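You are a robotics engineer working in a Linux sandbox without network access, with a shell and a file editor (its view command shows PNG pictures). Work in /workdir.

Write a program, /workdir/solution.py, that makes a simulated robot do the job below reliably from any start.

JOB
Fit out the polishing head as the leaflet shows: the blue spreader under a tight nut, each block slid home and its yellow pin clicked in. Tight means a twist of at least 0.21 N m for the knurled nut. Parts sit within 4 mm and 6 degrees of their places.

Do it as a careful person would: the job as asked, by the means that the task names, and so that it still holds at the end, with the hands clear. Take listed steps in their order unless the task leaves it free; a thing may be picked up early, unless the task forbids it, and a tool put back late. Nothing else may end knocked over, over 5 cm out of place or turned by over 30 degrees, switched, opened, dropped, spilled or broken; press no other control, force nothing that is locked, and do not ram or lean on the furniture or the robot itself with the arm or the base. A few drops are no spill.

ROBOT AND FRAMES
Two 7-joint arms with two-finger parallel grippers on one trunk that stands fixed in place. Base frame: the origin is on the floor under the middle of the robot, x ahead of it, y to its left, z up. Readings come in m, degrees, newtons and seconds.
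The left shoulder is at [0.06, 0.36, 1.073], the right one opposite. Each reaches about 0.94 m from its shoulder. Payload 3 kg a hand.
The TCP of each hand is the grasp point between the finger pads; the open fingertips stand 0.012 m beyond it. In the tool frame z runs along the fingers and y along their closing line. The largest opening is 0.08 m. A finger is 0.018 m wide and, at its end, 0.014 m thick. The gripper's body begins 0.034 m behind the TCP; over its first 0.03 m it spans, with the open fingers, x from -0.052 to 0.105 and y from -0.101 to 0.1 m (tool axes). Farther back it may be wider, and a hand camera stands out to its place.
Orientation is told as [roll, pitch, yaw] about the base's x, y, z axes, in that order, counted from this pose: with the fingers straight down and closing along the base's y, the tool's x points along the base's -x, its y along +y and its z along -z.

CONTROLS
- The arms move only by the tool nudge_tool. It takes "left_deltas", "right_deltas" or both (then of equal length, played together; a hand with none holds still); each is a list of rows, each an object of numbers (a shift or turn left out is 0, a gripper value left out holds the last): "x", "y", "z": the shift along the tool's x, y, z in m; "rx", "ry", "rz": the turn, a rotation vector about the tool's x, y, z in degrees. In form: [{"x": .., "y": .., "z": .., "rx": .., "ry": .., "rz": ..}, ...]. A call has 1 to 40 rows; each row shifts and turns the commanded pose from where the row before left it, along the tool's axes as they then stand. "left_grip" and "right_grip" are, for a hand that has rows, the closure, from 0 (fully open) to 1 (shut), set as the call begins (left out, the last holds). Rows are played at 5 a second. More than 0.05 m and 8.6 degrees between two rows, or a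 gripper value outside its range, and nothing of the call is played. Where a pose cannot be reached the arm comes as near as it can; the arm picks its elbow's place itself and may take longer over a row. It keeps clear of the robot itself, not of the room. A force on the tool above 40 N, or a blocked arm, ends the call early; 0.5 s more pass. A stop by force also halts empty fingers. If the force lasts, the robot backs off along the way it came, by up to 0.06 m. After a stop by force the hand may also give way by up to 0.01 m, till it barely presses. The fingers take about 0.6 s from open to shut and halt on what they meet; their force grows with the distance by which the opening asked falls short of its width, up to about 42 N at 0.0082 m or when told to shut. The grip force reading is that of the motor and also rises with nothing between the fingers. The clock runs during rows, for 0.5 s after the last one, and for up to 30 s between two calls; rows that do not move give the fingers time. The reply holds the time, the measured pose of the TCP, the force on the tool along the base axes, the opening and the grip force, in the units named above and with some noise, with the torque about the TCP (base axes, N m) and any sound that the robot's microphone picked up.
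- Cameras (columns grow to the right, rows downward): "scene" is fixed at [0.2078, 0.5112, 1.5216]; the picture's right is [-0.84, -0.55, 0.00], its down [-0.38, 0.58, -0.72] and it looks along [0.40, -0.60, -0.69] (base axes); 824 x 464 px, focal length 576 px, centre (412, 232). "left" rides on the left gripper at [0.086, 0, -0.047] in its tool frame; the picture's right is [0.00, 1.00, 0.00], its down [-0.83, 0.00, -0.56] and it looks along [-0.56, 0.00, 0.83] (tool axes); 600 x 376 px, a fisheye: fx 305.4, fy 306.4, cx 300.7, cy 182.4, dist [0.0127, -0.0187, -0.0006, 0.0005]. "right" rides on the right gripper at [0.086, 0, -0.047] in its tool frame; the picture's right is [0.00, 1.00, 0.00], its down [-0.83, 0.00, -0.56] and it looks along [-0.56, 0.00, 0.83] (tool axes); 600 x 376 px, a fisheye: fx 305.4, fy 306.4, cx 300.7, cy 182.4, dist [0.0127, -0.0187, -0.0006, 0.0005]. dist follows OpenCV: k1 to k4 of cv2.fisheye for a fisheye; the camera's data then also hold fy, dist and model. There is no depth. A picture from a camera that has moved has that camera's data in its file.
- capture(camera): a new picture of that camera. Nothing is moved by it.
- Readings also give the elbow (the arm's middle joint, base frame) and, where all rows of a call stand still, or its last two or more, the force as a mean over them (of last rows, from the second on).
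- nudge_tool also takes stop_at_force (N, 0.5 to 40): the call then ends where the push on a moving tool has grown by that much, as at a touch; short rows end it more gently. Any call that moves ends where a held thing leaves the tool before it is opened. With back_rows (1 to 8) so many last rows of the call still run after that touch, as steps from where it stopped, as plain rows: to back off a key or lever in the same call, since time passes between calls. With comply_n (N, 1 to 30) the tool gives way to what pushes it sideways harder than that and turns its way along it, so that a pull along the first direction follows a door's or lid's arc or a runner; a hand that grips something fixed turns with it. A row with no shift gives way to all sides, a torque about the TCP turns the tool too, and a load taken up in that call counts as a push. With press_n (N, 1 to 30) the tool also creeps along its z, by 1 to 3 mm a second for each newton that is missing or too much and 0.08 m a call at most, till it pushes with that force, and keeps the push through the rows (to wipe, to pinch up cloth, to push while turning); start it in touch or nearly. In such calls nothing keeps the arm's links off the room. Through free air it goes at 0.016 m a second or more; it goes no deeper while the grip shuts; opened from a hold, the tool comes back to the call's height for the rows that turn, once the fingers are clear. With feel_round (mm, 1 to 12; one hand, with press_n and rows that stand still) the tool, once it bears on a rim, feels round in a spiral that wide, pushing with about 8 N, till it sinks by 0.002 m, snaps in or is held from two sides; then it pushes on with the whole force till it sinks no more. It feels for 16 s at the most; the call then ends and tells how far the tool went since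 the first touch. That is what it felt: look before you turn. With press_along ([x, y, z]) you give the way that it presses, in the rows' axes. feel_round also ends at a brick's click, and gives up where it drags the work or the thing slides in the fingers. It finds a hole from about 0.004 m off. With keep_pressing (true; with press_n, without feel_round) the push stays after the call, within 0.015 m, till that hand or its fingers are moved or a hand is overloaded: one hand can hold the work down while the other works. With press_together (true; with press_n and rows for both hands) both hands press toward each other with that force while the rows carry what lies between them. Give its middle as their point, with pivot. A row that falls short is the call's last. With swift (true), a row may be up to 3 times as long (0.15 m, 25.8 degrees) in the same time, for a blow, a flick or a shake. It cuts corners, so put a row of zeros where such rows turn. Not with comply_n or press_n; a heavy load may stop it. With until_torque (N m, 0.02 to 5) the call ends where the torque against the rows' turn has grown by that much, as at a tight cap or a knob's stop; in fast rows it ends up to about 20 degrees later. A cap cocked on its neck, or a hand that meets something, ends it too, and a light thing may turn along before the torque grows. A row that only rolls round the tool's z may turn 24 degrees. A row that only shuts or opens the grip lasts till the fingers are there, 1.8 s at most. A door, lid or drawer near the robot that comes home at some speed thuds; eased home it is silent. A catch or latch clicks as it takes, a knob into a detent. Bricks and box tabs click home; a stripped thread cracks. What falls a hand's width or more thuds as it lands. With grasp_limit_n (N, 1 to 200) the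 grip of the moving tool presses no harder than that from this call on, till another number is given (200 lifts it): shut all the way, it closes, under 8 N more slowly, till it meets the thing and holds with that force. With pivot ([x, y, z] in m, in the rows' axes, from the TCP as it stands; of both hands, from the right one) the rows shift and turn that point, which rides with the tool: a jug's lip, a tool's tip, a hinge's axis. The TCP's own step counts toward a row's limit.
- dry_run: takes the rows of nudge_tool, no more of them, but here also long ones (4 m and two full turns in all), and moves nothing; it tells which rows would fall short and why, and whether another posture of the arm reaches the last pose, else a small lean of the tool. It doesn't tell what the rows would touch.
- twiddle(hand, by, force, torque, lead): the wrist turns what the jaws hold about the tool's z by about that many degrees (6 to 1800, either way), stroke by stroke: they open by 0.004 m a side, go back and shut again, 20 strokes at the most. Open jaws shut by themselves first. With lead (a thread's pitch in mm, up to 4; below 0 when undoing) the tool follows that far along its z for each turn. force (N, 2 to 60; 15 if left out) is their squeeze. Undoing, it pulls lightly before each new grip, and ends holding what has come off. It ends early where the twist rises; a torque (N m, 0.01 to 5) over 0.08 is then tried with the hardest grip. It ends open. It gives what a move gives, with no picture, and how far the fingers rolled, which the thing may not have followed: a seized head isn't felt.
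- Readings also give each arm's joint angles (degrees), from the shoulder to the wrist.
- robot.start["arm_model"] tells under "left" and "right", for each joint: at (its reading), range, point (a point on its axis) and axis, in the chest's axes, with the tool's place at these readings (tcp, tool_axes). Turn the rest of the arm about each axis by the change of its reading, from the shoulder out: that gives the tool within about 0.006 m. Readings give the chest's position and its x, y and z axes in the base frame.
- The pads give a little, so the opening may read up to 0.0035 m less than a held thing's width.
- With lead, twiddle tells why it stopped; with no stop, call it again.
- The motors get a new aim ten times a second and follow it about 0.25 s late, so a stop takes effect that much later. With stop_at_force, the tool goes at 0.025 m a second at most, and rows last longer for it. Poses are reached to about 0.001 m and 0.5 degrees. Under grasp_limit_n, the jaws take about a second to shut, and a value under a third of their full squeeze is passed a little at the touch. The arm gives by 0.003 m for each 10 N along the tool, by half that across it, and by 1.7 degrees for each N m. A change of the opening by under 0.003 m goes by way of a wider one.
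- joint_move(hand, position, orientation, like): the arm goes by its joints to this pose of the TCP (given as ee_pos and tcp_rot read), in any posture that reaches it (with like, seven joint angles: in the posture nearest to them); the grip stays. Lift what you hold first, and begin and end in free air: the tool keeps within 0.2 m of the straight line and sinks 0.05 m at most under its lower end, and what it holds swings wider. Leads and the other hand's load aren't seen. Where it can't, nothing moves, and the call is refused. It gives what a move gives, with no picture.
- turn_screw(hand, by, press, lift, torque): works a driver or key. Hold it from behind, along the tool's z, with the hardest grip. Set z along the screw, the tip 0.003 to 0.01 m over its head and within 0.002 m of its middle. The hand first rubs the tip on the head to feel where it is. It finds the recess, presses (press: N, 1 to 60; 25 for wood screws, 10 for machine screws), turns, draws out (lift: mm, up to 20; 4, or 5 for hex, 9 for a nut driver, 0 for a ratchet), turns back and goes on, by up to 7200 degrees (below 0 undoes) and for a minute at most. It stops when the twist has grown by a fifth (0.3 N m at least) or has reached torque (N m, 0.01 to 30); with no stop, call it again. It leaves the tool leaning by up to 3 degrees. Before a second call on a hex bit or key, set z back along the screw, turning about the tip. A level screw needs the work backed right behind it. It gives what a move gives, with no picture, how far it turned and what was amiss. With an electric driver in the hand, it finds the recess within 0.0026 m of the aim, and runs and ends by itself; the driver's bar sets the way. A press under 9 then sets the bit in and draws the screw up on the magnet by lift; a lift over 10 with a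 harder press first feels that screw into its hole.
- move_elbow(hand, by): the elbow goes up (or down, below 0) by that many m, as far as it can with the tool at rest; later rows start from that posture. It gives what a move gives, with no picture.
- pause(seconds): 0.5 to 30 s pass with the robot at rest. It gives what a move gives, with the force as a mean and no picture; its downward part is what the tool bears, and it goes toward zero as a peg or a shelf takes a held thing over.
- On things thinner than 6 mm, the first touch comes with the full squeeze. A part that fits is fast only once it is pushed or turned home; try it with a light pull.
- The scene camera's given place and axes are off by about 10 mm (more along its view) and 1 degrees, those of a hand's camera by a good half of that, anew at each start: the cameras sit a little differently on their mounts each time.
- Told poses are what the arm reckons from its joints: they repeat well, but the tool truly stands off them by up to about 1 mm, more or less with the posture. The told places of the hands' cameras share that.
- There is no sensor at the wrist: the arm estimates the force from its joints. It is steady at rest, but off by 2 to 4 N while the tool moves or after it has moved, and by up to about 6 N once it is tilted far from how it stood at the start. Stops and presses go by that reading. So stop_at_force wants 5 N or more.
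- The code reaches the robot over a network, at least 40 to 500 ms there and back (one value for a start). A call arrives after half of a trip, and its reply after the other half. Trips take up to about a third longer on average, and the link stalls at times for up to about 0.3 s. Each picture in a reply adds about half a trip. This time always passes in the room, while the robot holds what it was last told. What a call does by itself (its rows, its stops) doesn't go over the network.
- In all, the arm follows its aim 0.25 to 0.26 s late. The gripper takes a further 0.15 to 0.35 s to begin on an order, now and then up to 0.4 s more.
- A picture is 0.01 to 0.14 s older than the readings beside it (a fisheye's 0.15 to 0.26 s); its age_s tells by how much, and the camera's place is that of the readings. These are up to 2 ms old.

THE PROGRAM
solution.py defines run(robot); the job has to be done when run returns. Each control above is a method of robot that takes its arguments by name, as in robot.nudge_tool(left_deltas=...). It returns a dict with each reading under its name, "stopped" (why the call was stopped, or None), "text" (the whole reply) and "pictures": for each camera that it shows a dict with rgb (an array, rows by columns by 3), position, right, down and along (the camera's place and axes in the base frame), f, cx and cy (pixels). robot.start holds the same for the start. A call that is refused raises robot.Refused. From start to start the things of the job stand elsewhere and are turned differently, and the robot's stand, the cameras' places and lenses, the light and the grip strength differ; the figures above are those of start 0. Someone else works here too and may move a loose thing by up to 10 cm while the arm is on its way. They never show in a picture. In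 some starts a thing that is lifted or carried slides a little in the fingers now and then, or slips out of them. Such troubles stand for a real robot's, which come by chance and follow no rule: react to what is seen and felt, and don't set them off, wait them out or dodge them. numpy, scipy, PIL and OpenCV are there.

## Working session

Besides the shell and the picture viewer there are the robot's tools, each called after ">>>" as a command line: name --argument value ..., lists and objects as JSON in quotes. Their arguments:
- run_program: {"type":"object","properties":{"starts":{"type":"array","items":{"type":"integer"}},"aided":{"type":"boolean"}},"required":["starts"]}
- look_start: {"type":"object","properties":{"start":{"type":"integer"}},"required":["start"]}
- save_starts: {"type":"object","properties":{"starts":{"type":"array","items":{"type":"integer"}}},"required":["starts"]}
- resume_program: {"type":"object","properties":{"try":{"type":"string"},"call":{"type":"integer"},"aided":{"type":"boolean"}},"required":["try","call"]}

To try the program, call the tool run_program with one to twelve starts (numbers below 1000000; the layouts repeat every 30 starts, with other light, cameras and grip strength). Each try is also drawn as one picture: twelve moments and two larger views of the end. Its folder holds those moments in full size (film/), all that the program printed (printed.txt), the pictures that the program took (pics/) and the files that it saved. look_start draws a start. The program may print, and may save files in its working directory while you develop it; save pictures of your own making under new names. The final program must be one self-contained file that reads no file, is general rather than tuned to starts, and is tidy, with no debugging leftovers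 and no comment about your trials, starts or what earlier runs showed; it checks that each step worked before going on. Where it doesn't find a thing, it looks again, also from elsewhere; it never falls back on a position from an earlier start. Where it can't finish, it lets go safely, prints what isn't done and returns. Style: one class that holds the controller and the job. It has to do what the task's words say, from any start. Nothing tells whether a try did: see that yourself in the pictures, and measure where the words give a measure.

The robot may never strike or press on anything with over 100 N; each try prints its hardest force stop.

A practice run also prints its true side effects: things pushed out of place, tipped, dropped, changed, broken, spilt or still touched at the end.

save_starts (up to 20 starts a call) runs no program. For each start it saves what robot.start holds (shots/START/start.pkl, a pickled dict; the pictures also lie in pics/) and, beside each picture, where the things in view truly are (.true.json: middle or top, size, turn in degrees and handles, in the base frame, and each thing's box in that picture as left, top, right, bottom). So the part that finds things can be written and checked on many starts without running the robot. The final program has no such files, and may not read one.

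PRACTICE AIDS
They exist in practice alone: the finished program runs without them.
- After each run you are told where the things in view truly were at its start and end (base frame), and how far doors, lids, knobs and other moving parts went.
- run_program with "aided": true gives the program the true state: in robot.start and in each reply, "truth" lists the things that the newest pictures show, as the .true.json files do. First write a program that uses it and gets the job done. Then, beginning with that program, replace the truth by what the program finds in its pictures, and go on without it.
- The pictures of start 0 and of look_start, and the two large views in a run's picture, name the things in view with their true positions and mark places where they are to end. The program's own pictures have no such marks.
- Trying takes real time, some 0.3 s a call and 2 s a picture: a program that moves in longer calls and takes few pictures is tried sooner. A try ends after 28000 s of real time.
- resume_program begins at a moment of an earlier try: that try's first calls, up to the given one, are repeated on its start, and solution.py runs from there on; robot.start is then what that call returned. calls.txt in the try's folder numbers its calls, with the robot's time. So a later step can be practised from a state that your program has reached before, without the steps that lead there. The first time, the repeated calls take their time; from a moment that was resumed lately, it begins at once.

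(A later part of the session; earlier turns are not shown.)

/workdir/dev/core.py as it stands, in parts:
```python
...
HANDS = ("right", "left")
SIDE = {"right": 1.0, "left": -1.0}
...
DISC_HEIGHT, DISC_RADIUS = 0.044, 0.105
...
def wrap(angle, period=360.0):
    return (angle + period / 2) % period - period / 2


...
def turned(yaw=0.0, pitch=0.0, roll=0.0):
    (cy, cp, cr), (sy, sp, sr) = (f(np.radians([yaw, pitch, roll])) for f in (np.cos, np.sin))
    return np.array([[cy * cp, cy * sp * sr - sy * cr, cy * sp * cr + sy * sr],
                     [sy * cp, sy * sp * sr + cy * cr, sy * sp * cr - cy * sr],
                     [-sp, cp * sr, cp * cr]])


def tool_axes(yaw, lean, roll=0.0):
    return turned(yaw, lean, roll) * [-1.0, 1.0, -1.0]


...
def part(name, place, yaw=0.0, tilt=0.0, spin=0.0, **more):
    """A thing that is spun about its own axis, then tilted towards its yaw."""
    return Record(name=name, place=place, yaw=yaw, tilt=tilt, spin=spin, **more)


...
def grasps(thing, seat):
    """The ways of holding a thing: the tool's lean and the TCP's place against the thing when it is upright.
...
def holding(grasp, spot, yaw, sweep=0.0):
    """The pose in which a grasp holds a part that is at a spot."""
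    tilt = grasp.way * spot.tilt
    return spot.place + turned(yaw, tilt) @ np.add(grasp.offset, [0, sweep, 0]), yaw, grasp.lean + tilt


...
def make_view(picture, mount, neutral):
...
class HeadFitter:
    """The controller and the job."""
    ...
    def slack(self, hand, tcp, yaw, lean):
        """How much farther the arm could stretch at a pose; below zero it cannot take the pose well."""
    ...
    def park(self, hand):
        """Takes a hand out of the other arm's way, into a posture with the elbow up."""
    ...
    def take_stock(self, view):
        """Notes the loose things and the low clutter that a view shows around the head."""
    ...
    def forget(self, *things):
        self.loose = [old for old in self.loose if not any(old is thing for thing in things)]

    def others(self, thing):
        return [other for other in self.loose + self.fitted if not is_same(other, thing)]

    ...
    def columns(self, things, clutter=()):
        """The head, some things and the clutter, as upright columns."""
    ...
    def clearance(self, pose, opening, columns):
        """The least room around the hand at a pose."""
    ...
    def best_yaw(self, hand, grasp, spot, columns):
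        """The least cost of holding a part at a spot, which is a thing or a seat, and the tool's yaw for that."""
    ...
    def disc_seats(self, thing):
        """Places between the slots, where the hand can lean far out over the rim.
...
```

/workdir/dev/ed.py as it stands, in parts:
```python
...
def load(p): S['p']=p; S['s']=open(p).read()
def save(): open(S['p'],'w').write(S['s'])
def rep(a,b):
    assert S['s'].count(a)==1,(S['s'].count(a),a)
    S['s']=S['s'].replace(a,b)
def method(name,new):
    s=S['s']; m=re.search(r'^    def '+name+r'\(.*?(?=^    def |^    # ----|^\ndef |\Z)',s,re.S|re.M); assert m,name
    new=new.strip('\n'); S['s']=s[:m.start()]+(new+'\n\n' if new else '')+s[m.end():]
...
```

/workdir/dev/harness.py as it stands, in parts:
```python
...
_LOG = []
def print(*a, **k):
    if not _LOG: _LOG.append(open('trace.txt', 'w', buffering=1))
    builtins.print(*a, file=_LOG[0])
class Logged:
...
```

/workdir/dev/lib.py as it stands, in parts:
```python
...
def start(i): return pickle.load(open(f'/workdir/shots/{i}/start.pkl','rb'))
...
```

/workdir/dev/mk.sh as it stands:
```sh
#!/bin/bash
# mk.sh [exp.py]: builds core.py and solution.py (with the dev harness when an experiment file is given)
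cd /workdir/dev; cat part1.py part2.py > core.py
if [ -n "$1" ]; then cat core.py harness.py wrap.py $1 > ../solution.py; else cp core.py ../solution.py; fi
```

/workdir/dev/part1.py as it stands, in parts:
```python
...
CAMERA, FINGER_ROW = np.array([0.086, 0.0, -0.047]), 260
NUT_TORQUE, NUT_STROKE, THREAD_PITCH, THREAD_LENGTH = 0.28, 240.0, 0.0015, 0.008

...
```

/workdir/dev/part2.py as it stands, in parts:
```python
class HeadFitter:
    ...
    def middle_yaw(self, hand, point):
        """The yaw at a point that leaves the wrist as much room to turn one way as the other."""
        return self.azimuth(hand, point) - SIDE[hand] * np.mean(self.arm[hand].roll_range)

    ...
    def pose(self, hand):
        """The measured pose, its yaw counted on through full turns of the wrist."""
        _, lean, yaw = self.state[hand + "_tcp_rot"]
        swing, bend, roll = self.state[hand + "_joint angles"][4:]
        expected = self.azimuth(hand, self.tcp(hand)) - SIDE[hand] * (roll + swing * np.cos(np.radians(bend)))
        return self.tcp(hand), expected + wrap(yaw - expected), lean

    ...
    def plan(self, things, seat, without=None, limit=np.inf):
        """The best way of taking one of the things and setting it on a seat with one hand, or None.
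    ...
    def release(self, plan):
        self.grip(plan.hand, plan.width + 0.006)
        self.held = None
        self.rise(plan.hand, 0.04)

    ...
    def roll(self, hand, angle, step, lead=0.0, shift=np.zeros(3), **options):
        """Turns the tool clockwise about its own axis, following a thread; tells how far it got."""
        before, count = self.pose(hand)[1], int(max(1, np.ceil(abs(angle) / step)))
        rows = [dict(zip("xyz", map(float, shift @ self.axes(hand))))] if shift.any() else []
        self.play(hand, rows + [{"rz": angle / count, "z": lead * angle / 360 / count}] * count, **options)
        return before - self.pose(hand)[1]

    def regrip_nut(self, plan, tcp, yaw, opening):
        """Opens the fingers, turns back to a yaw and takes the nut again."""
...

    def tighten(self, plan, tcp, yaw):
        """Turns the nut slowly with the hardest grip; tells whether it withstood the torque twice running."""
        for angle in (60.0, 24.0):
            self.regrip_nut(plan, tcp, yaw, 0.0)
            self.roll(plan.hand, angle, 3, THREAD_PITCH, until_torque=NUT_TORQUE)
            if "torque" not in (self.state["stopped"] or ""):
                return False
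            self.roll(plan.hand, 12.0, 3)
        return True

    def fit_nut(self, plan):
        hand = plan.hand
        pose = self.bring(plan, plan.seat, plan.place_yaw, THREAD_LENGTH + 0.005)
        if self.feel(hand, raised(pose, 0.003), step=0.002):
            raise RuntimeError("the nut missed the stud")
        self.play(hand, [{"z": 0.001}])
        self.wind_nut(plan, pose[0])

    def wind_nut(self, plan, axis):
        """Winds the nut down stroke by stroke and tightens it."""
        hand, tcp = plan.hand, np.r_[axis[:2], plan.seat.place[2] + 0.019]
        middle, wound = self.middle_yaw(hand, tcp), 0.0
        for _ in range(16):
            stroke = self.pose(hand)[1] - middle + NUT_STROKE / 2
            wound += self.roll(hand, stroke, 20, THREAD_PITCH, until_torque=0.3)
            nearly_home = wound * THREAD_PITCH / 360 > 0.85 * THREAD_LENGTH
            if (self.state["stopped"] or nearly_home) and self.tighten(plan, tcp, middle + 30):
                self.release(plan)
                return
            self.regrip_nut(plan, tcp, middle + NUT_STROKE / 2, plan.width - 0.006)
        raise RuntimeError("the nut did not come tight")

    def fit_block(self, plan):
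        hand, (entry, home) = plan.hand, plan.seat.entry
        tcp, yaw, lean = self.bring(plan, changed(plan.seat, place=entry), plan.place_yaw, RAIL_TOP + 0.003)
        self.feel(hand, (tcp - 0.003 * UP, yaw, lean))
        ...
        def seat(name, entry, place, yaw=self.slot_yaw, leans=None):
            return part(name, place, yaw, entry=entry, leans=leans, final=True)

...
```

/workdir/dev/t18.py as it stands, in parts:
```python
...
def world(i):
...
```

```bash
cd /workdir/dev; ls /workdir/runs/019_start201; cat /workdir/runs/019_start201/printed.txt | head -20
```

```text
calls.txt
extra.pkl
film
film.png
log.pkl
pics
printed.txt
solution.py
trace.txt
```

```bash
cd /workdir/runs; for d in 019_* 018_*; do echo "== $d"; grep -E "until_torque: 0.28" $d/trace.txt | sed -E 's/.*\[([0-9]+)\] nudge . \{deltas: ([0-9]+).*Tz(-?[0-9.]+) w([0-9.]+) .*e\[[^]]*\] ?(STOP:stopped in row ([0-9]+))?.*/\1:n\2 r\6 T\3 w\4/' | tr '\n' '|' | cut -c1-420; echo; done; grep -E "until_torque" 019_start212/trace.txt 019_start213/trace.txt| cut -c1-330 | head -20
```

```text
== 019_start200
138:n20 r T0.17 w0.0286|146:n20 r3 T-0.07 w0.0286|151:n8 r2 T-0.24 w0.0291|

== 019_start201
138:n20 r T-0.09 w0.0287|147:n20 r T0.05 w0.0293|156:n20 r9 T-0.04 w0.0287|161:n8 r T0.2 w0.0289|169:n20 r20 T-0.05 w0.0287|174:n8 r T0.17 w0.0287|182:n20 r T-0.05 w0.0291|190:n20 r20 T-0.11 w0.0287|195:n8 r T0.12 w0.0287|203:n20 r10 T0.01 w0.0287|208:n8 r T0.09 w0.0287|216:n20 r20 T-0.09 w0.0287|221:n8 r T0.08 w0.0287|229:n20 r20 T-0.13 w0.0287|234:n8 r T-0.01 w0.0287|242:n20 r11 T-0.13 w0.0287|247:n8 r T-0.07 w0.02

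== 019_start204
112:n20 r T-0.09 w0.0286|120:n20 r9 T-0.25 w0.0286|125:n8 r T0.3 w0.0286|133:n20 r2 T-0.14 w0.0289|138:n8 r2 T-0.21 w0.0289|

== 019_start205
113:n20 r T0.11 w0.0287|122:n20 r2 T-0.49 w0.029|127:n8 r3 T-0.26 w0.0287|

== 019_start212

== 019_start213
114:n20 r T-0.05 w0.0285|122:n20 r3 T-0.05 w0.0295|127:n8 r3 T-0.19 w0.0291|

== 019_start214
181:n20 r T-0.16 w0.0287|189:n20 r2 T-0.11 w0.029|194:n8 r T0.02 w0.0287|202:n20 r T0.23 w0.0287|210:n20 r13 T0.0 w0.029|215:n8 r2 T0.05 w0.0287|

== 019_start215
110:n20 r T0.06 w0.0292|118:n20 r3 T-0.22 w0.0286|123:n8 r5 T-0.2 w0.0286|

== 019_start216
110:n20 r T-0.17 w0.0285|118:n20 r2 T-0.11 w0.0293|123:n8 r2 T-0.12 w0.0291|

== 019_start217
119:n20 r T-0.15 w0.0286|128:n20 r7 T-0.02 w0.0286|133:n8 r T0.11 w0.0293|142:n20 r T0.08 w0.0295|150:n20 r18 T0.1 w0.029|155:n8 r8 T0.02 w0.029|

== 019_start218
115:n20 r T0.02 w0.0286|123:n20 r2 T0.01 w0.0286|128:n8 r2 T0.07 w0.0286|

== 019_start219
143:n20 r T0.1 w0.0286|152:n20 r6 T-0.31 w0.0286|157:n8 r3 T-0.11 w0.0294|

== 018_start200
124:n20 r T0.0 w0.0286|152:n20 r3 T0.28 w0.0286|157:n8 r2 T-0.12 w0.0293|

== 018_start201

== 018_start202
110:n20 r T0.16 w0.0293|118:n20 r2 T-0.05 w0.0293|123:n8 r7 T-0.12 w0.0286|

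== 018_start203
135:n20 r T-0.09 w0.0286|151:n20 r T0.05 w0.0285|159:n20 r T0.08 w0.0293|167:n20 r T-0.07 w0.0285|175:n20 r2 T-0.03 w0.029|180:n8 r2 T0.0 w0.0286|

== 018_start204
109:n20 r T0.05 w0.0265|117:n20 r T-0.08 w0.0286|125:n20 r T-0.01 w0.0286|133:n20 r T-0.09 w0.0289|141:n20 r9 T-0.2 w0.0286|146:n8 r8 T0.04 w0.0286|

== 018_start205
95:n20 r T0.15 w0.0287|111:n20 r12 T-0.08 w0.0287|116:n8 r6 T0.05 w0.0287|

== 018_start206
156:n20 r T0.25 w0.0288|164:n20 r T0.24 w0.0291|172:n20 r15 T0.21 w0.0286|177:n8 r T0.06 w0.0293|185:n20 r7 T-0.16 w0.0288|190:n8 r3 T-0.01 w0.0295|

== 018_start207
141:n20 r T0.01 w0.0288|149:n20 r3 T-0.03 w0.0288|154:n8 r4 T-0.07 w0.0288|

== 018_start208
150:n20 r T0.0 w0.0286|158:n20 r T-0.11 w0.0286|166:n20 r3 T-0.17 w0.0286|171:n8 r4 T-0.27 w0.0286|

== 018_start209
130:n20 r T0.04 w0.0289|138:n20 r3 T0.01 w0.0289|143:n8 r2 T0.0 w0.0289|

== 018_start210
109:n20 r T-0.04 w0.0286|117:n20 r2 T-0.04 w0.0292|122:n8 r T0.21 w0.0286|130:n20 r20 T0.06 w0.0286|135:n8 r T0.02 w0.029|143:n20 r3 T-0.07 w0.0292|148:n8 r T-0.04 w0.029|156:n20 r T0.21 w0.0288|164:n20 r T0.19 w0.0288|172:n20 r2 T-0.16 w0.0286|177:n8 r2 T0.01 w0.0288|

== 018_start211
157:n20 r T0.06 w0.0286|165:n20 r2 T-0.18 w0.0292|170:n8 r2 T-0.14 w0.0292|

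019_start213/trace.txt:  [82] nudge r {deltas: 12, until_torque: 0.3} t167.4 [0.7955, -0.2255, 0.8012] [0.1, 0.0, -64.7] F[5.1, 1.7, 0.5] Tz0.0 w0.0285 q[8, 56, 3, 73, -3, 51, 76] e[0.36, -0.31, 1.18]  
019_start213/trace.txt:  [86] nudge r {deltas: 12, until_torque: 0.3} t178.2 [0.7952, -0.2248, 0.7955] [0.1, -0.1, -65.0] F[2.7, 4.4, 0.6] Tz0.01 w0.0288 q[9, 56, 2, 73, -2, 51, 76] e[0.36, -0.31, 1.18]  
019_start213/trace.txt:  [90] nudge r {deltas: 13, until_torque: 0.3} t189.9 [0.7956, -0.2255, 0.7962] [0.2, -0.2, -64.8] F[2.7, 2.9, 0.7] Tz0.14 w0.0288 q[9, 56, 2, 73, -2, 51, 76] e[0.36, -0.31, 1.18]  
019_start213/trace.txt:  [94] nudge r {deltas: 13, until_torque: 0.3} t201.2 [0.7956, -0.2259, 0.7959] [0.2, -0.1, -64.8] F[4.8, 1.8, 3.3] Tz0.0 w0.0288 q[10, 56, 1, 73, -1, 51, 76] e[0.36, -0.31, 1.18]  
019_start213/trace.txt:  [99] nudge r {deltas: 12, until_torque: 0.3} t214.0 [0.7955, -0.2253, 0.7961] [0.1, -0.1, -65.1] F[0.7, 4.8, -0.9] Tz0.07 w0.0288 q[10, 56, 1, 73, -1, 51, 76] e[0.36, -0.31, 1.18]  
019_start213/trace.txt:  [104] nudge r {deltas: 13, until_torque: 0.3} t227.6 [0.7952, -0.225, 0.7975] [0.3, 0.2, -64.9] F[2.6, 3.4, 2.2] Tz-0.06 w0.0285 q[10, 56, 1, 73, -1, 51, 76] e[0.36, -0.31, 1.18]  
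019_start213/trace.txt:  [109] nudge r {deltas: 13, until_torque: 0.3} t240.7 [0.7951, -0.2251, 0.7961] [0.2, 0.1, -65.2] F[2.3, 3.9, 0.8] Tz0.03 w0.0285 q[11, 56, 0, 73, 1, 51, 75] e[0.36, -0.3, 1.18]  
019_start213/trace.txt:  [114] nudge r {deltas: 20, until_torque: 0.28} t253.8 [0.7944, -0.2252, 0.7974] [0.0, 0.1, 26.1] F[-0.4, 0.2, -0.6] Tz-0.05 w0.0285 q[0, 57, 15, 72, -16, 52, -8] e[0.37, -0.34, 1.18]  
019_start213/trace.txt:  [118] nudge r {deltas: 13, until_torque: 0.3} t261.5 [0.7957, -0.2254, 0.7965] [-0.2, 0.0, 129.4] F[1.9, 1.1, 0.5] Tz-0.01 w0.0288 q[-10, 62, 31, 71, -33, 56, -104] e[0.37, -0.37, 1.16] STOP:stopped in row 4 (right hand): the torque grew by the amount asked; the commanded pose is now the measured one 
019_start213/trace.txt:  [122] nudge r {deltas: 20, until_torque: 0.28} t268.0 [0.7951, -0.225, 0.7972] [0.0, -0.2, 83.5] F[-0.2, -0.7, 1.3] Tz-0.05 w0.0295 q[-6, 59, 23, 72, -24, 54, -62] e[0.37, -0.36, 1.17] STOP:stopped in row 3 (right hand): the torque grew by the amount asked; the commanded pose is now the measured one 
019_start213/trace.txt:  [127] nudge r {deltas: 8, until_torque: 0.28} t276.2 [0.7951, -0.2252, 0.7971] [0.0, -0.2, 82.1] F[-0.6, -0.2, 2.1] Tz-0.19 w0.0291 q[-5, 59, 23, 72, -24, 54, -60] e[0.37, -0.36, 1.17] STOP:stopped in row 3 (right hand): the torque grew by the amount asked; the commanded pose is now the measured one 
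```

```bash
cd /workdir/dev; cp part1.py part1_019.py; cp part2.py part2_019.py; python - <<'E'
import sys; sys.path.insert(0,'/workdir/dev')
from ed import *
load('part2.py')
method('tighten','''
    def tighten(self, plan, tcp, yaw):
        """Turns the nut slowly with the hardest grip; tells whether it withstood the torque."""
        self.regrip_nut(plan, tcp, yaw, 0.0)
        self.roll(plan.hand, 60.0, 3, THREAD_PITCH, until_torque=NUT_TORQUE)
        withstood = "torque" in (self.state["stopped"] or "")
        if withstood:
            self.roll(plan.hand, 12.0, 3)
        return withstood
''')
method('wind_nut','''
    def wind_nut(self, plan, axis):
        """Winds the nut down stroke by stroke, until it has twice withstood the torque."""
        hand, tcp = plan.hand, np.r_[axis[:2], plan.seat.place[2] + 0.019]
        middle, wound, proofs = self.middle_yaw(hand, tcp), 0.0, 0
        for _ in range(16):
            stroke = self.pose(hand)[1] - middle + NUT_STROKE / 2
            wound += self.roll(hand, stroke, 20, THREAD_PITCH, until_torque=0.3)
            if self.state["stopped"] or wound * THREAD_PITCH / 360 > 0.85 * THREAD_LENGTH:
                while proofs < 2 and self.tighten(plan, tcp, middle + 30):
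                    proofs += 1
            if proofs == 2:
                self.release(plan)
                return
            self.regrip_nut(plan, tcp, middle + NUT_STROKE / 2, plan.width - 0.006)
        raise RuntimeError("the nut did not come tight")
''')
save()
load('part1.py')
rep('NUT_TORQUE, NUT_STROKE, THREAD_PITCH, THREAD_LENGTH = 0.28,','NUT_TORQUE, NUT_STROKE, THREAD_PITCH, THREAD_LENGTH = 0.26,')
save()
E
./mk.sh exp2.py; cat t41.py; cat t40.py; cat wrap.py; ./w.sh 019 212 60 140 200 | grep -v "^  \[" | head -40
```

```text
from t18 import *
f=world(0); seats=f.seats()
f.loose=[t for t in f.loose if t.name in('rack','pin')]
t=part('spreader',np.array([.6,.05,.729]),20,180); f.loose.append(t)
print(f.routes(t), f.is_astray(t))
cols=f.columns(f.others(t),f.clutter)
for stop in f.disc_seats(t):
  for g in grasps(t,stop):
    if g.sweep: continue
    for h in HANDS:
        c=f.best_yaw(h,g,t,cols); p=f.best_yaw(h,g,stop,cols)
        yaw=f.middle_yaw(h,stop.place); yaw+=wrap(stop.yaw+g.turn-yaw); pose=holding(g,stop,yaw); pk=holding(g,t,20)
        print(round(stop.yaw),h,'way',g.way,'lean',g.lean+g.way*180,'>',g.lean+g.way*stop.tilt,np.round(g.offset,3),round(c[0],1),round(p[0],1),round(f.slack(h,*pose),3),round(f.clearance(pose,.052,cols),4),pk[0].round(4),round(f.clearance(pk,.058,cols),4))
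"""t40.py KIND TILT layouts seed : random fallen parts, is there a way back?"""
from t18 import *
def sh(p): return f"{p.hand[0].upper()}{p.lean+p.way*p.thing.tilt:.0f}>{p.lean+p.way*p.seat.tilt:.0f}({p.cost:.0f})"+"E"*(p.turn in (90,-90))+"S"*bool(p.sweep)
name,tilt=sys.argv[1],int(sys.argv[2]); rng=np.random.default_rng(int(sys.argv[4])); stats=[]
for i in eval(sys.argv[3]):
    out=[];t0=time.time()
    for rep in range(3):
        f=world(i); seats=f.seats(); k={'spreader':0,'nut':1,'block':2+rng.integers(4),'pin':6+rng.integers(4)}[name]
        f.fitted=seats[:k]
        for s in seats[:k+1]:
            src=min((t for t in f.loose if t.name==s.name),key=lambda t:rng.random()); f.forget(src)
        todo=[s for s in seats[k:] if s.name==name]
        while True:
            p=src.place+rng.uniform(0,.8)*(f.head-src.place)+np.r_[rng.normal(0,.035,2),0]; p[2]=f.bench
            t=part(name,p,rng.uniform(0,360),tilt,90.*rng.integers(2)*(name=='block' and tilt>0),score=1,range=.2); lo,hi=extent_of(t); t.place[2]-=lo[2]
            H_=hull_of(t); cols=f.columns(f.loose,f.clutter); g=gaps(H_,cols[1:]).min(); rim=flat_distance(middle_of(t),f.head)-DISC_RADIUS
            if g>0.002 and rim>(0.0 if name!='block' else 0.025) and f.in_work_area(p): break
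        f.loose.append(t); s=f'[{1000*g:.0f},{1000*rim:.0f}]'; ok=False
        for _ in range(6):
            try: p=f.plan_for(todo)
            except RuntimeError: break
            if p.thing is not t:
                ok=not f.is_astray(t); break
            s+=sh(p)
            if p.seat.final: s+='!'; ok=True; break
            f.forget(t); t=at_rest(p.seat); t.place=t.place.copy()
            if t.name=='spreader' and t.tilt==72: t=part(name,np.r_[(t.place-0.016*heading(t.yaw))[:2],f.head[2]])
            elif flat_distance(t.place,f.head)>DISC_RADIUS: t.place[2]=f.bench-extent_of(t)[0][2]
            f.loose.append(t); s+=f'~{t.tilt} '
        out.append(s+('' if ok else f'FAIL{np.round(t.place-f.head,2)[:2]}y{t.yaw:.0f}')); stats.append(ok)
    print(i,' | '.join(out),f'{time.time()-t0:.0f}s',flush=True)
print(np.mean(stats))

def _show(x):
    if isinstance(x, Record):
        if hasattr(x, 'thing'): return f"<{x.thing.name}@{np.round(x.thing.place,4)} y{x.thing.yaw:.0f} t{x.thing.tilt:.0f} {x.hand} lean{x.lean:.0f} off{np.round(x.offset,3)} turn{x.turn} way{x.way} sw{x.sweep:.3f} w{x.width} cost{x.cost:.0f} yaws {x.pick_yaw:.0f}>{x.place_yaw:.0f} seat {np.round(x.seat.place,4)} t{x.seat.tilt} final={x.seat.final}>"
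        if hasattr(x, 'rgb'): return 'view'
        if hasattr(x, 'entry'): return f"<seat {x.name} {np.round(x.place,4)}" + (f" s{x.score:.2f}>" if hasattr(x, 'score') else '>')
        if hasattr(x, 'score'): return f"<{x.name}@{np.round(x.place,4)} y{x.yaw:.1f} t{x.tilt:.0f} s{x.score:.2f}>"
        return 'rec'
    if isinstance(x, np.ndarray): return str(np.round(x, 4))
    if isinstance(x, (tuple, list)): return '(' + ', '.join(map(_show, x)) + ')'
    if isinstance(x, float): return f'{x:.4f}'
    return str(x)
def _wrap(name):
    f = getattr(HeadFitter, name)
    def g(self, *a, **k):
        old = self.robot.tag; self.robot.tag = name
        if name in _LOUD: print(f'> {name}', *map(_show, a[1:3] if name == 'examine' else a[:1]))
        try:
            r = f(self, *a, **k)
        except Exception as e:
            print(f'! {name}: {e!r}'); raise
        finally:
            self.robot.tag = old
        if r is not None: print(f'< {name} =', _show(r))
        return r
    setattr(HeadFitter, name, g)
_LOUD = ['find_head', 'calibrate', 'pick', 'set_down', 'fit_spreader', 'fit_nut', 'fit_block', 'fit_pin', 'recover', 'inspect', 'press_pin', 'examine', 'secure']
for _n in _LOUD + ['bring', 'survey', 'tighten', 'is_seated']:
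    if hasattr(HeadFitter, _n): _wrap(_n)
_measure, _sag, _locate = measure, sag, locate
def measure(views, guess, *a, **k):
    r = _measure(views, guess, *a, **k)
    import sys
    if sys._getframe(1).f_code.co_name in ('pick', 'shows_seated'): print(f'    measure {_show(r)}')
    return r
def sag(view, thing):
    r = _sag(view, thing); print(f'    sag {r:.4f}'); return r
def locate(*a):
    r = _locate(*a); print(f'    locate {_show(r)}'); return r
    locate <spreader@[0.6972 0.0625 0.7727] y12.6 t180 s0.91>
> pick <spreader@[0.6972 0.0625 0.7727] y13 t180 left lean-180 off[-0.     0.    -0.005] turn0 way1 sw0.000 w0.046 cost8 yaws -77>45 seat [0.4953 0.0547 0.7287] t180 final=False>
    measure <spreader@[0.6971 0.0627 0.7727] y12.6 t180 s0.88>
    measure <spreader@[0.6967 0.0639 0.7749] y12.6 t180 s0.61>
    sag 0.0005
< pick = True
> set_down <spreader@[0.6967 0.0639 0.7749] y13 t180 left lean-180 off[-0.     0.    -0.005] turn0 way1 sw0.000 w0.046 cost8 yaws -77>45 seat [0.4953 0.0547 0.7287] t180 final=False>
    sag 0.0009
< bring = ([0.4955 0.0549 0.7332] 45.0000 0)
> examine spreader [0.4958 0.0578 0.7262]
    locate <spreader@[0.4962 0.0577 0.7287] y16.3 t180 s0.96>
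Trouble: no spreader could be found and brought to its place
Not fitted: 1 x spreader 1 x nut 4 x block 4 x pin
head [ 0.69530116 -0.02528065  0.76367482] 45.07255693428669 {'right': array([ 0.69530116 -0.02528065  0.76367482]) 'left': array([ 0.6962754  -0.02455948  0.76368687])} cpu 17.955310031000003
```

```bash
cd /workdir/dev; cat t18.py | head -40; sed -e 's/world(0)/world(2)/' -e 's/\[.6,.05,.729\]/[.496,.058,.729]/' t41.py > t41b.py; python t41b.py | awk '$0 !~ /inf inf/' | head -70
```

```text
import pickle,lib,time,sys
from core import *
NAME={'water spreader':'spreader','knurled nut':'nut','abrasive block':'block','locking pin':'pin','pin rack':'rack'}
H=pickle.load(open('heads.pkl','rb'))
def world(i):
    class R: start=lib.start(i)
    f=HeadFitter(R); f.head=np.array([*H[i][:2],0.764]); f.slot_yaw=45.; f.state=dict(f.state)
    for t in lib.truth(i):
        if t['name'] in NAME and not any(flat_distance(t['centre'],o.place)<0.003 for o in f.loose):
            f.loose.append(part(NAME[t['name']],np.r_[t['centre'][:2],t['foot_top_z'][0]],t['yaw'],score=1,range=.2))
    pins=[t for t in f.loose if t.name=='pin']
    if not any(t.name=='rack' for t in f.loose): f.loose.append(part('rack',np.mean([p.place for p in pins],0)-0.009*UP,pins[0].yaw))
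    for a in range(15):
        for b in range(15): f.clutter.add((int((f.head[0]+0.014)/.006)+(a if b<2 else 0),int((f.head[1]+0.161)/.006)+3*b*(b>1)))
    f.firm_ground=[t.place[:2] for t in f.loose]+[f.head[:2]]
    return f
def show(f,p):
    pose=holding(p,changed(p.seat,place=p.seat.entry[0]),p.place_yaw); seat=p.seat
    return f"{seat.name[0]}{p.hand[0].upper()}{int(p.lean) if p.lean else ''}"+('L' if p.width==.042 else '')+('x' if p.offset[0] else '')+('S' if p.sweep else '')+('h' if p.offset[2]-fingertip_depth(p.lean)>KINDS[seat.name].holds[0][1]+.001 else '')+(f'd{wrap(p.place_yaw-seat.yaw,180):.0f}' if seat.name=='pin' and abs(wrap(p.place_yaw-seat.yaw,180))>6 else '')+(f'({p.cost:.0f},s{1000*f.slack(p.hand,*pose):.0f})' if p.cost>55 else '')
def do(f,seat,out):
    for _ in range(3):
        p=f.plan_for([seat]); f.forget(p.thing)
        for h in HANDS: f.state[h+'_ee_pos']=f.head if h==p.hand else f.arm[h].rest
        s=show(f,p)
        if p.seat.final: out.append(s); f.fitted.append(seat); return
        out.append(s+'>'); f.loose.append(part(seat.name,p.seat.place,p.seat.yaw,p.seat.tilt))
    out.append('LOOP')
if __name__=='__main__':
  for i in eval(sys.argv[1]):
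    f=world(i); out=[]; t0=time.time()
    for seat in f.seats():
        try: do(f,seat,out)
        except RuntimeError as e:
            out.append(f'**{seat.name}**')
            f.fitted.append(seat); f.forget(next((t for t in f.loose if t.name==seat.name),None))
    print(i,' '.join(out),f'{time.time()-t0:.0f}s',flush=True)
[(), (180,)] True
270 right way 1 lean 50 > -58 [-0.     0.    -0.007] 1.3 inf -0.086 -0.0062 [0.496  0.058  0.7363] -0.0029
270 left way 1 lean 50 > -58 [-0.     0.    -0.007] 2.0 inf -1.0 -0.0062 [0.496  0.058  0.7363] -0.0029
360 right way 1 lean 50 > -58 [-0.     0.    -0.007] 1.3 inf -1.0 -0.015 [0.496  0.058  0.7363] -0.0029
360 left way 1 lean 50 > -58 [-0.     0.    -0.007] 2.0 inf -1.0 -0.015 [0.496  0.058  0.7363] -0.0029
450 right way 1 lean 50 > -58 [-0.     0.    -0.007] 1.3 21.0 0.139 0.0018 [0.496  0.058  0.7363] -0.0029
450 left way 1 lean 50 > -58 [-0.     0.    -0.007] 2.0 inf -1.0 0.0018 [0.496  0.058  0.7363] -0.0029
540 right way 1 lean 50 > -58 [-0.     0.    -0.007] 1.3 inf -0.181 -0.0378 [0.496  0.058  0.7363] -0.0029
540 left way 1 lean 50 > -58 [-0.     0.    -0.007] 2.0 inf -0.198 -0.0378 [0.496  0.058  0.7363] -0.0029
```

```bash
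cd /workdir/dev; cat d13.py; cat > t43.py <<'E'
from t18 import *
L=pickle.load(open('/workdir/runs/019_start212/log.pkl','rb')); X=pickle.load(open('/workdir/runs/019_start212/extra.pkl','rb'))
f=world(2); f.clutter=set(); f.head=X['head']; f.slot_yaw=X['slot_yaw']; f.loose=[]; f.bench=f.head[2]-DISC_HEIGHT
for e in L:
    if 'calibrate' in e['tag'] or 'survey' in e['tag']:
        f.take_stock(make_view(e['pic'],X['mount'][e['cam']],X['neutral'][e['cam']]))
f.forget(*[t for t in f.loose if t.name=='spreader'])
for t in f.loose: print(t.name,np.round(t.place-f.head,3))
c=np.array(list(f.clutter))*.006-f.head[:2]; print(c.min(0),c.max(0),len(c))
t=part('spreader',np.array([.4962,.0577,.7287]),16,180); f.loose.append(t)
cols=f.columns(f.others(t),f.clutter)
for stop in f.disc_seats(t):
  for g in grasps(t,stop):
    if g.sweep: continue
    for h in HANDS:
        c=f.best_yaw(h,g,t,cols); p=f.best_yaw(h,g,stop,cols)
        yaw=f.middle_yaw(h,stop.place); yaw+=wrap(stop.yaw+g.turn-yaw); pose=holding(g,stop,yaw); pk=holding(g,t,20)
        print(round(stop.yaw),h,'way',g.way,'lean',g.lean+g.way*180,'>',g.lean+g.way*stop.tilt,np.round(g.offset,3),round(c[0],1),round(p[0],1),round(f.slack(h,*pose),3),round(f.clearance(pose,.052,cols),4),pk[0].round(4),round(f.clearance(pk,.058,cols),4))
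E
python t43.py
```

```text
import pickle,glob,numpy as np
from core import *
NAME={'water spreader':'spreader','knurled nut':'nut','abrasive block':'block','locking pin':'pin','pin rack':'rack'}
def runs(pat):
    for d in sorted(glob.glob(f'/workdir/runs/{pat}*')):
        L=pickle.load(open(d+'/log.pkl','rb')); X=pickle.load(open(d+'/extra.pkl','rb')); yield d.split('start')[1],L,X
def view(e,X): return make_view(e['pic'],X['mount'][e['cam']],X['neutral'][e['cam']])
def things(e): return [part(NAME[t['name']],np.r_[t['centre'][:2],t['foot_top_z'][0]-0.0005],t['yaw'],t['tilt']) for t in e['truth'] if t['name'] in NAME]
pin [-0.201 -0.01  -0.035]
block [-0.138  0.116 -0.044]
pin [-0.183 -0.046 -0.035]
rack [-0.175 -0.065 -0.044]
pin [-0.165 -0.081 -0.035]
pin [-0.147 -0.117 -0.035]
nut [-0.192  0.195 -0.044]
block [-0.142  0.358 -0.044]
block [-0.121  0.245 -0.044]
block [-0.042  0.379 -0.044]
rack [-0.186 -0.04  -0.044]
[0.01269884 0.07928065] [0.19269884 0.33728065] 169
270 right way 1 lean 50 > -58 [-0.     0.    -0.005] inf inf -0.084 -0.0022 [0.4962 0.0577 0.7335] -1.0
270 left way 1 lean 50 > -58 [-0.     0.    -0.005] inf inf -1.0 -0.0022 [0.4962 0.0577 0.7335] -1.0
270 right way 1 lean 50 > -58 [-0.     0.    -0.007] inf inf -0.086 -0.0043 [0.4962 0.0577 0.736 ] -0.0194
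270 left way 1 lean 50 > -58 [-0.     0.    -0.007] inf inf -1.0 -0.0043 [0.4962 0.0577 0.736 ] -0.0194
360 right way 1 lean 50 > -58 [-0.     0.    -0.005] inf inf -1.0 -0.0137 [0.4962 0.0577 0.7335] -1.0
360 left way 1 lean 50 > -58 [-0.     0.    -0.005] inf inf -1.0 -0.0137 [0.4962 0.0577 0.7335] -1.0
360 right way 1 lean 50 > -58 [-0.     0.    -0.007] inf inf -1.0 -0.0158 [0.4962 0.0577 0.736 ] -0.0194
360 left way 1 lean 50 > -58 [-0.     0.    -0.007] inf inf -1.0 -0.0158 [0.4962 0.0577 0.736 ] -0.0194
450 right way 1 lean 50 > -58 [-0.     0.    -0.005] inf inf 0.138 -0.0001 [0.4962 0.0577 0.7335] -1.0
450 left way 1 lean 50 > -58 [-0.     0.    -0.005] inf inf -1.0 -0.0001 [0.4962 0.0577 0.7335] -1.0
450 right way 1 lean 50 > -58 [-0.     0.    -0.007] inf 21.0 0.139 0.0018 [0.4962 0.0577 0.736 ] -0.0194
450 left way 1 lean 50 > -58 [-0.     0.    -0.007] inf inf -1.0 0.0018 [0.4962 0.0577 0.736 ] -0.0194
540 right way 1 lean 50 > -58 [-0.     0.    -0.005] inf inf -0.179 -0.0354 [0.4962 0.0577 0.7335] -1.0
540 left way 1 lean 50 > -58 [-0.     0.    -0.005] inf inf -0.196 -0.0354 [0.4962 0.0577 0.7335] -1.0
540 right way 1 lean 50 > -58 [-0.     0.    -0.007] inf inf -0.181 -0.0378 [0.4962 0.0577 0.736 ] -0.0194
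540 left way 1 lean 50 > -58 [-0.     0.    -0.007] inf inf -0.198 -0.0378 [0.4962 0.0577 0.736 ] -0.0194
```

```bash
cd /workdir/dev; cat t36.py; ls ../runs | cut -c1-3 | sort | uniq -c | tr '\n' ' '; python t36.py 013 014 016 017 018 019 2>&1 | tail -60
```

```text
import glob,re,sys,numpy as np
for d in sorted(sum((glob.glob(f'/workdir/runs/{p}_*') for p in sys.argv[1:]),[])):
    L=open(d+'/trace.txt').read().split('\n'); name=None; grip=None
    h=re.search(r'head \[([^\]]*)\]',L[-2]); head=np.array(h[1].split(),float) if h else None
    for l in L:
        m=re.match(r'> pick <(\w+)',l)
        if m: name=m[1]; grip=None
        m=re.search(r'\] nudge (\w) \{(.*?)\} t([\d.]+) \[([^\]]*)\]',l)
        if m:
            t=float(m[3]); p=np.array(m[4].split(','),float)
            if 'grip: 1.0' in m[2] and grip is None: grip=(t,p)
            if 'left the tool' in l and grip:
                print(d.split('/')[-1],name,f'dt {t-grip[0]:.1f} rise {p[2]-grip[1][2]:.3f} moved {np.hypot(*(p-grip[1])[:2]):.3f} from head {np.hypot(*(p-head)[:2]):.3f} (pick {np.hypot(*(grip[1]-head)[:2]):.3f})',re.search(r'row \d+',l)[0],m[2])
      1 003       1 004       1 005       1 006       2 007       2 008       8 009       1 010       1 011       1 012      12 013      10 014      10 015       8 016       8 017      12 018      12 019 013_start0 spreader dt 19.5 rise 0.049 moved 0.001 from head 0.248 (pick 0.247) row 10 deltas: 10
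013_start18 block dt 4.3 rise 0.100 moved 0.018 from head 0.149 (pick 0.163) row 7 deltas: 34
013_start18 block dt 5.5 rise 0.101 moved 0.292 from head 0.007 (pick 0.298) row 13 deltas: 16
013_start3 block dt 4.9 rise 0.099 moved 0.082 from head 0.267 (pick 0.345) row 10 deltas: 28
014_start31 spreader dt 10.3 rise 0.015 moved 0.141 from head 0.285 (pick 0.365) row 2 deltas: 2
014_start31 nut dt 6.8 rise 0.033 moved 0.252 from head 0.268 (pick 0.396) row 12 deltas: 12
014_start34 block dt 5.2 rise 0.023 moved 0.000 from head 0.230 (pick 0.230) row 7 deltas: 7
014_start47 pin dt 9.9 rise 0.089 moved 0.181 from head 0.036 (pick 0.188) row 24 deltas: 34
014_start54 block dt 7.7 rise 0.100 moved 0.089 from head 0.149 (pick 0.233) row 15 deltas: 22
014_start69 nut dt 7.1 rise 0.115 moved 0.116 from head 0.180 (pick 0.137) row 16 deltas: 36
014_start69 nut dt 5.4 rise 0.115 moved 0.021 from head 0.127 (pick 0.147) row 7 deltas: 23
016_start107 pin dt 7.5 rise 0.091 moved 0.128 from head 0.124 (pick 0.234) row 15 deltas: 15
017_start126 nut dt 6.0 rise 0.113 moved 0.018 from head 0.157 (pick 0.175) row 7 deltas: 29
017_start137 nut dt 6.3 rise 0.118 moved 0.073 from head 0.100 (pick 0.173) row 10 deltas: 10
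018_start201 nut dt 7.0 rise 0.113 moved 0.024 from head 0.165 (pick 0.190) row 8 deltas: 29
018_start204 block dt 5.2 rise 0.100 moved 0.097 from head 0.282 (pick 0.378) row 7 deltas: 22
018_start204 block dt 5.1 rise 0.101 moved 0.129 from head 0.218 (pick 0.341) row 8 deltas: 16
018_start204 block dt 3.9 rise 0.026 moved 0.001 from head 0.342 (pick 0.342) row 1 deltas: 16
019_start201 block dt 9.4 rise 0.101 moved 0.196 from head 0.090 (pick 0.285) row 10 deltas: 16
019_start201 block dt 9.6 rise 0.101 moved 0.166 from head 0.060 (pick 0.226) row 10 deltas: 16
019_start212 spreader dt 9.5 rise 0.080 moved 0.134 from head 0.000 (pick 0.134) row 17 deltas: 17
019_start214 nut dt 7.1 rise 0.114 moved 0.042 from head 0.226 (pick 0.260) row 7 deltas: 12
019_start214 block dt 6.1 rise 0.023 moved 0.000 from head 0.320 (pick 0.320) row 7 deltas: 7
019_start219 block dt 6.2 rise 0.023 moved 0.001 from head 0.215 (pick 0.215) row 7 deltas: 7
```

```bash
cd /workdir/dev
cat > exp6.py <<'E'

def run(robot):
    R = Logged(robot); f = HeadFitter(R)
    try:
        print(robot.start['arm_model']['right']['range'], robot.start['arm_model']['left']['range'])
        for h in HANDS: f.park(h)
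        for hand in HANDS:
            for x in (0.42, 0.55):
              for spin in (0, 45, 90, 135, 180, -45, -90, -135):
                if x > 0.5 and spin % 90 == 0: continue
                axes = turned(roll=90 * SIDE[hand]) @ tool_axes(spin, 0)
                ang = Rotation.from_matrix(axes * [-1, 1, -1]).as_euler("xyz", degrees=True)
                print(hand, x, spin, np.round(ang))
                try:
                    f.state = R.joint_move(hand=hand, position=[x, 0.0, 1.0], orientation=ang.tolist(), like=f.state[hand + "_joint angles"])
                except robot.Refused as e: print('refused', str(e)[:200])
                f.park(hand)
    except Exception:
        traceback.print_exc(file=_LOG[0]); builtins.print(traceback.format_exc()[-300:])
E
./mk.sh exp6.py
```

```text
(no output)
```

>>> run_program --starts '[212]' --aided true

```text
start 212: the program ran to its end; ended at 182 s after 50 calls; force stops 0; side effects: none; picture: runs/020_start212/film.png
truly, at the start (base frame, m): water spreader middle [0.689, 0.108, 0.724], turned -23.0 degrees; abrasive block middle [0.558, 0.091, 0.738], turned 29.0 degrees; abrasive block middle [0.653, 0.353, 0.738], turned -89.0 degrees; abrasive block middle [0.552, 0.332, 0.738], turned 13.0 degrees; abrasive block middle [0.574, 0.219, 0.738], turned -20.0 degrees; knurled nut middle [0.502, 0.169, 0.728], turned -152.0 degrees; locking pin middle [0.494, -0.035, 0.747], turned -64.0 degrees; locking pin middle [0.511, -0.071, 0.747], turned -64.0 degrees; locking pin middle [0.529, -0.107, 0.747], turned -64.0 degrees; locking pin middle [0.546, -0.143, 0.747], turned -64.0 degrees; pin rack middle [0.52, -0.089, 0.731], turned -64.0 degrees; laid stone strip middle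 [0.755, 0.307, 0.728], turned 44.0 degrees; laid stone strip middle [0.758, 0.412, 0.728], turned 44.0 degrees; laid stone strip middle [0.768, 0.359, 0.728], turned -46.0 degrees; laid stone strip middle [0.779, 0.306, 0.728], turned 44.0 degrees; laid stone strip middle [0.766, 0.254, 0.728], turned -46.0 degrees
truly, at the end (base frame, m): water spreader middle [0.689, 0.108, 0.724], turned -23.0 degrees; abrasive block middle [0.558, 0.091, 0.738], turned 29.0 degrees; abrasive block middle [0.653, 0.353, 0.738], turned -89.0 degrees; abrasive block middle [0.552, 0.332, 0.738], turned 13.0 degrees; abrasive block middle [0.574, 0.219, 0.738], turned -20.0 degrees; knurled nut middle [0.502, 0.169, 0.728], turned -152.0 degrees; locking pin middle [0.494, -0.035, 0.747], turned -64.0 degrees; locking pin middle [0.511, -0.071, 0.747], turned -64.0 degrees; locking pin middle [0.529, -0.107, 0.747], turned -64.0 degrees; locking pin middle [0.546, -0.143, 0.747], turned -64.0 degrees; pin rack middle [0.52, -0.089, 0.731], turned -64.0 degrees
<frozen runpy>:88: UserWarning: Gimbal lock detected. Setting third angle to zero since it is not possible to uniquely determine all angles.
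```

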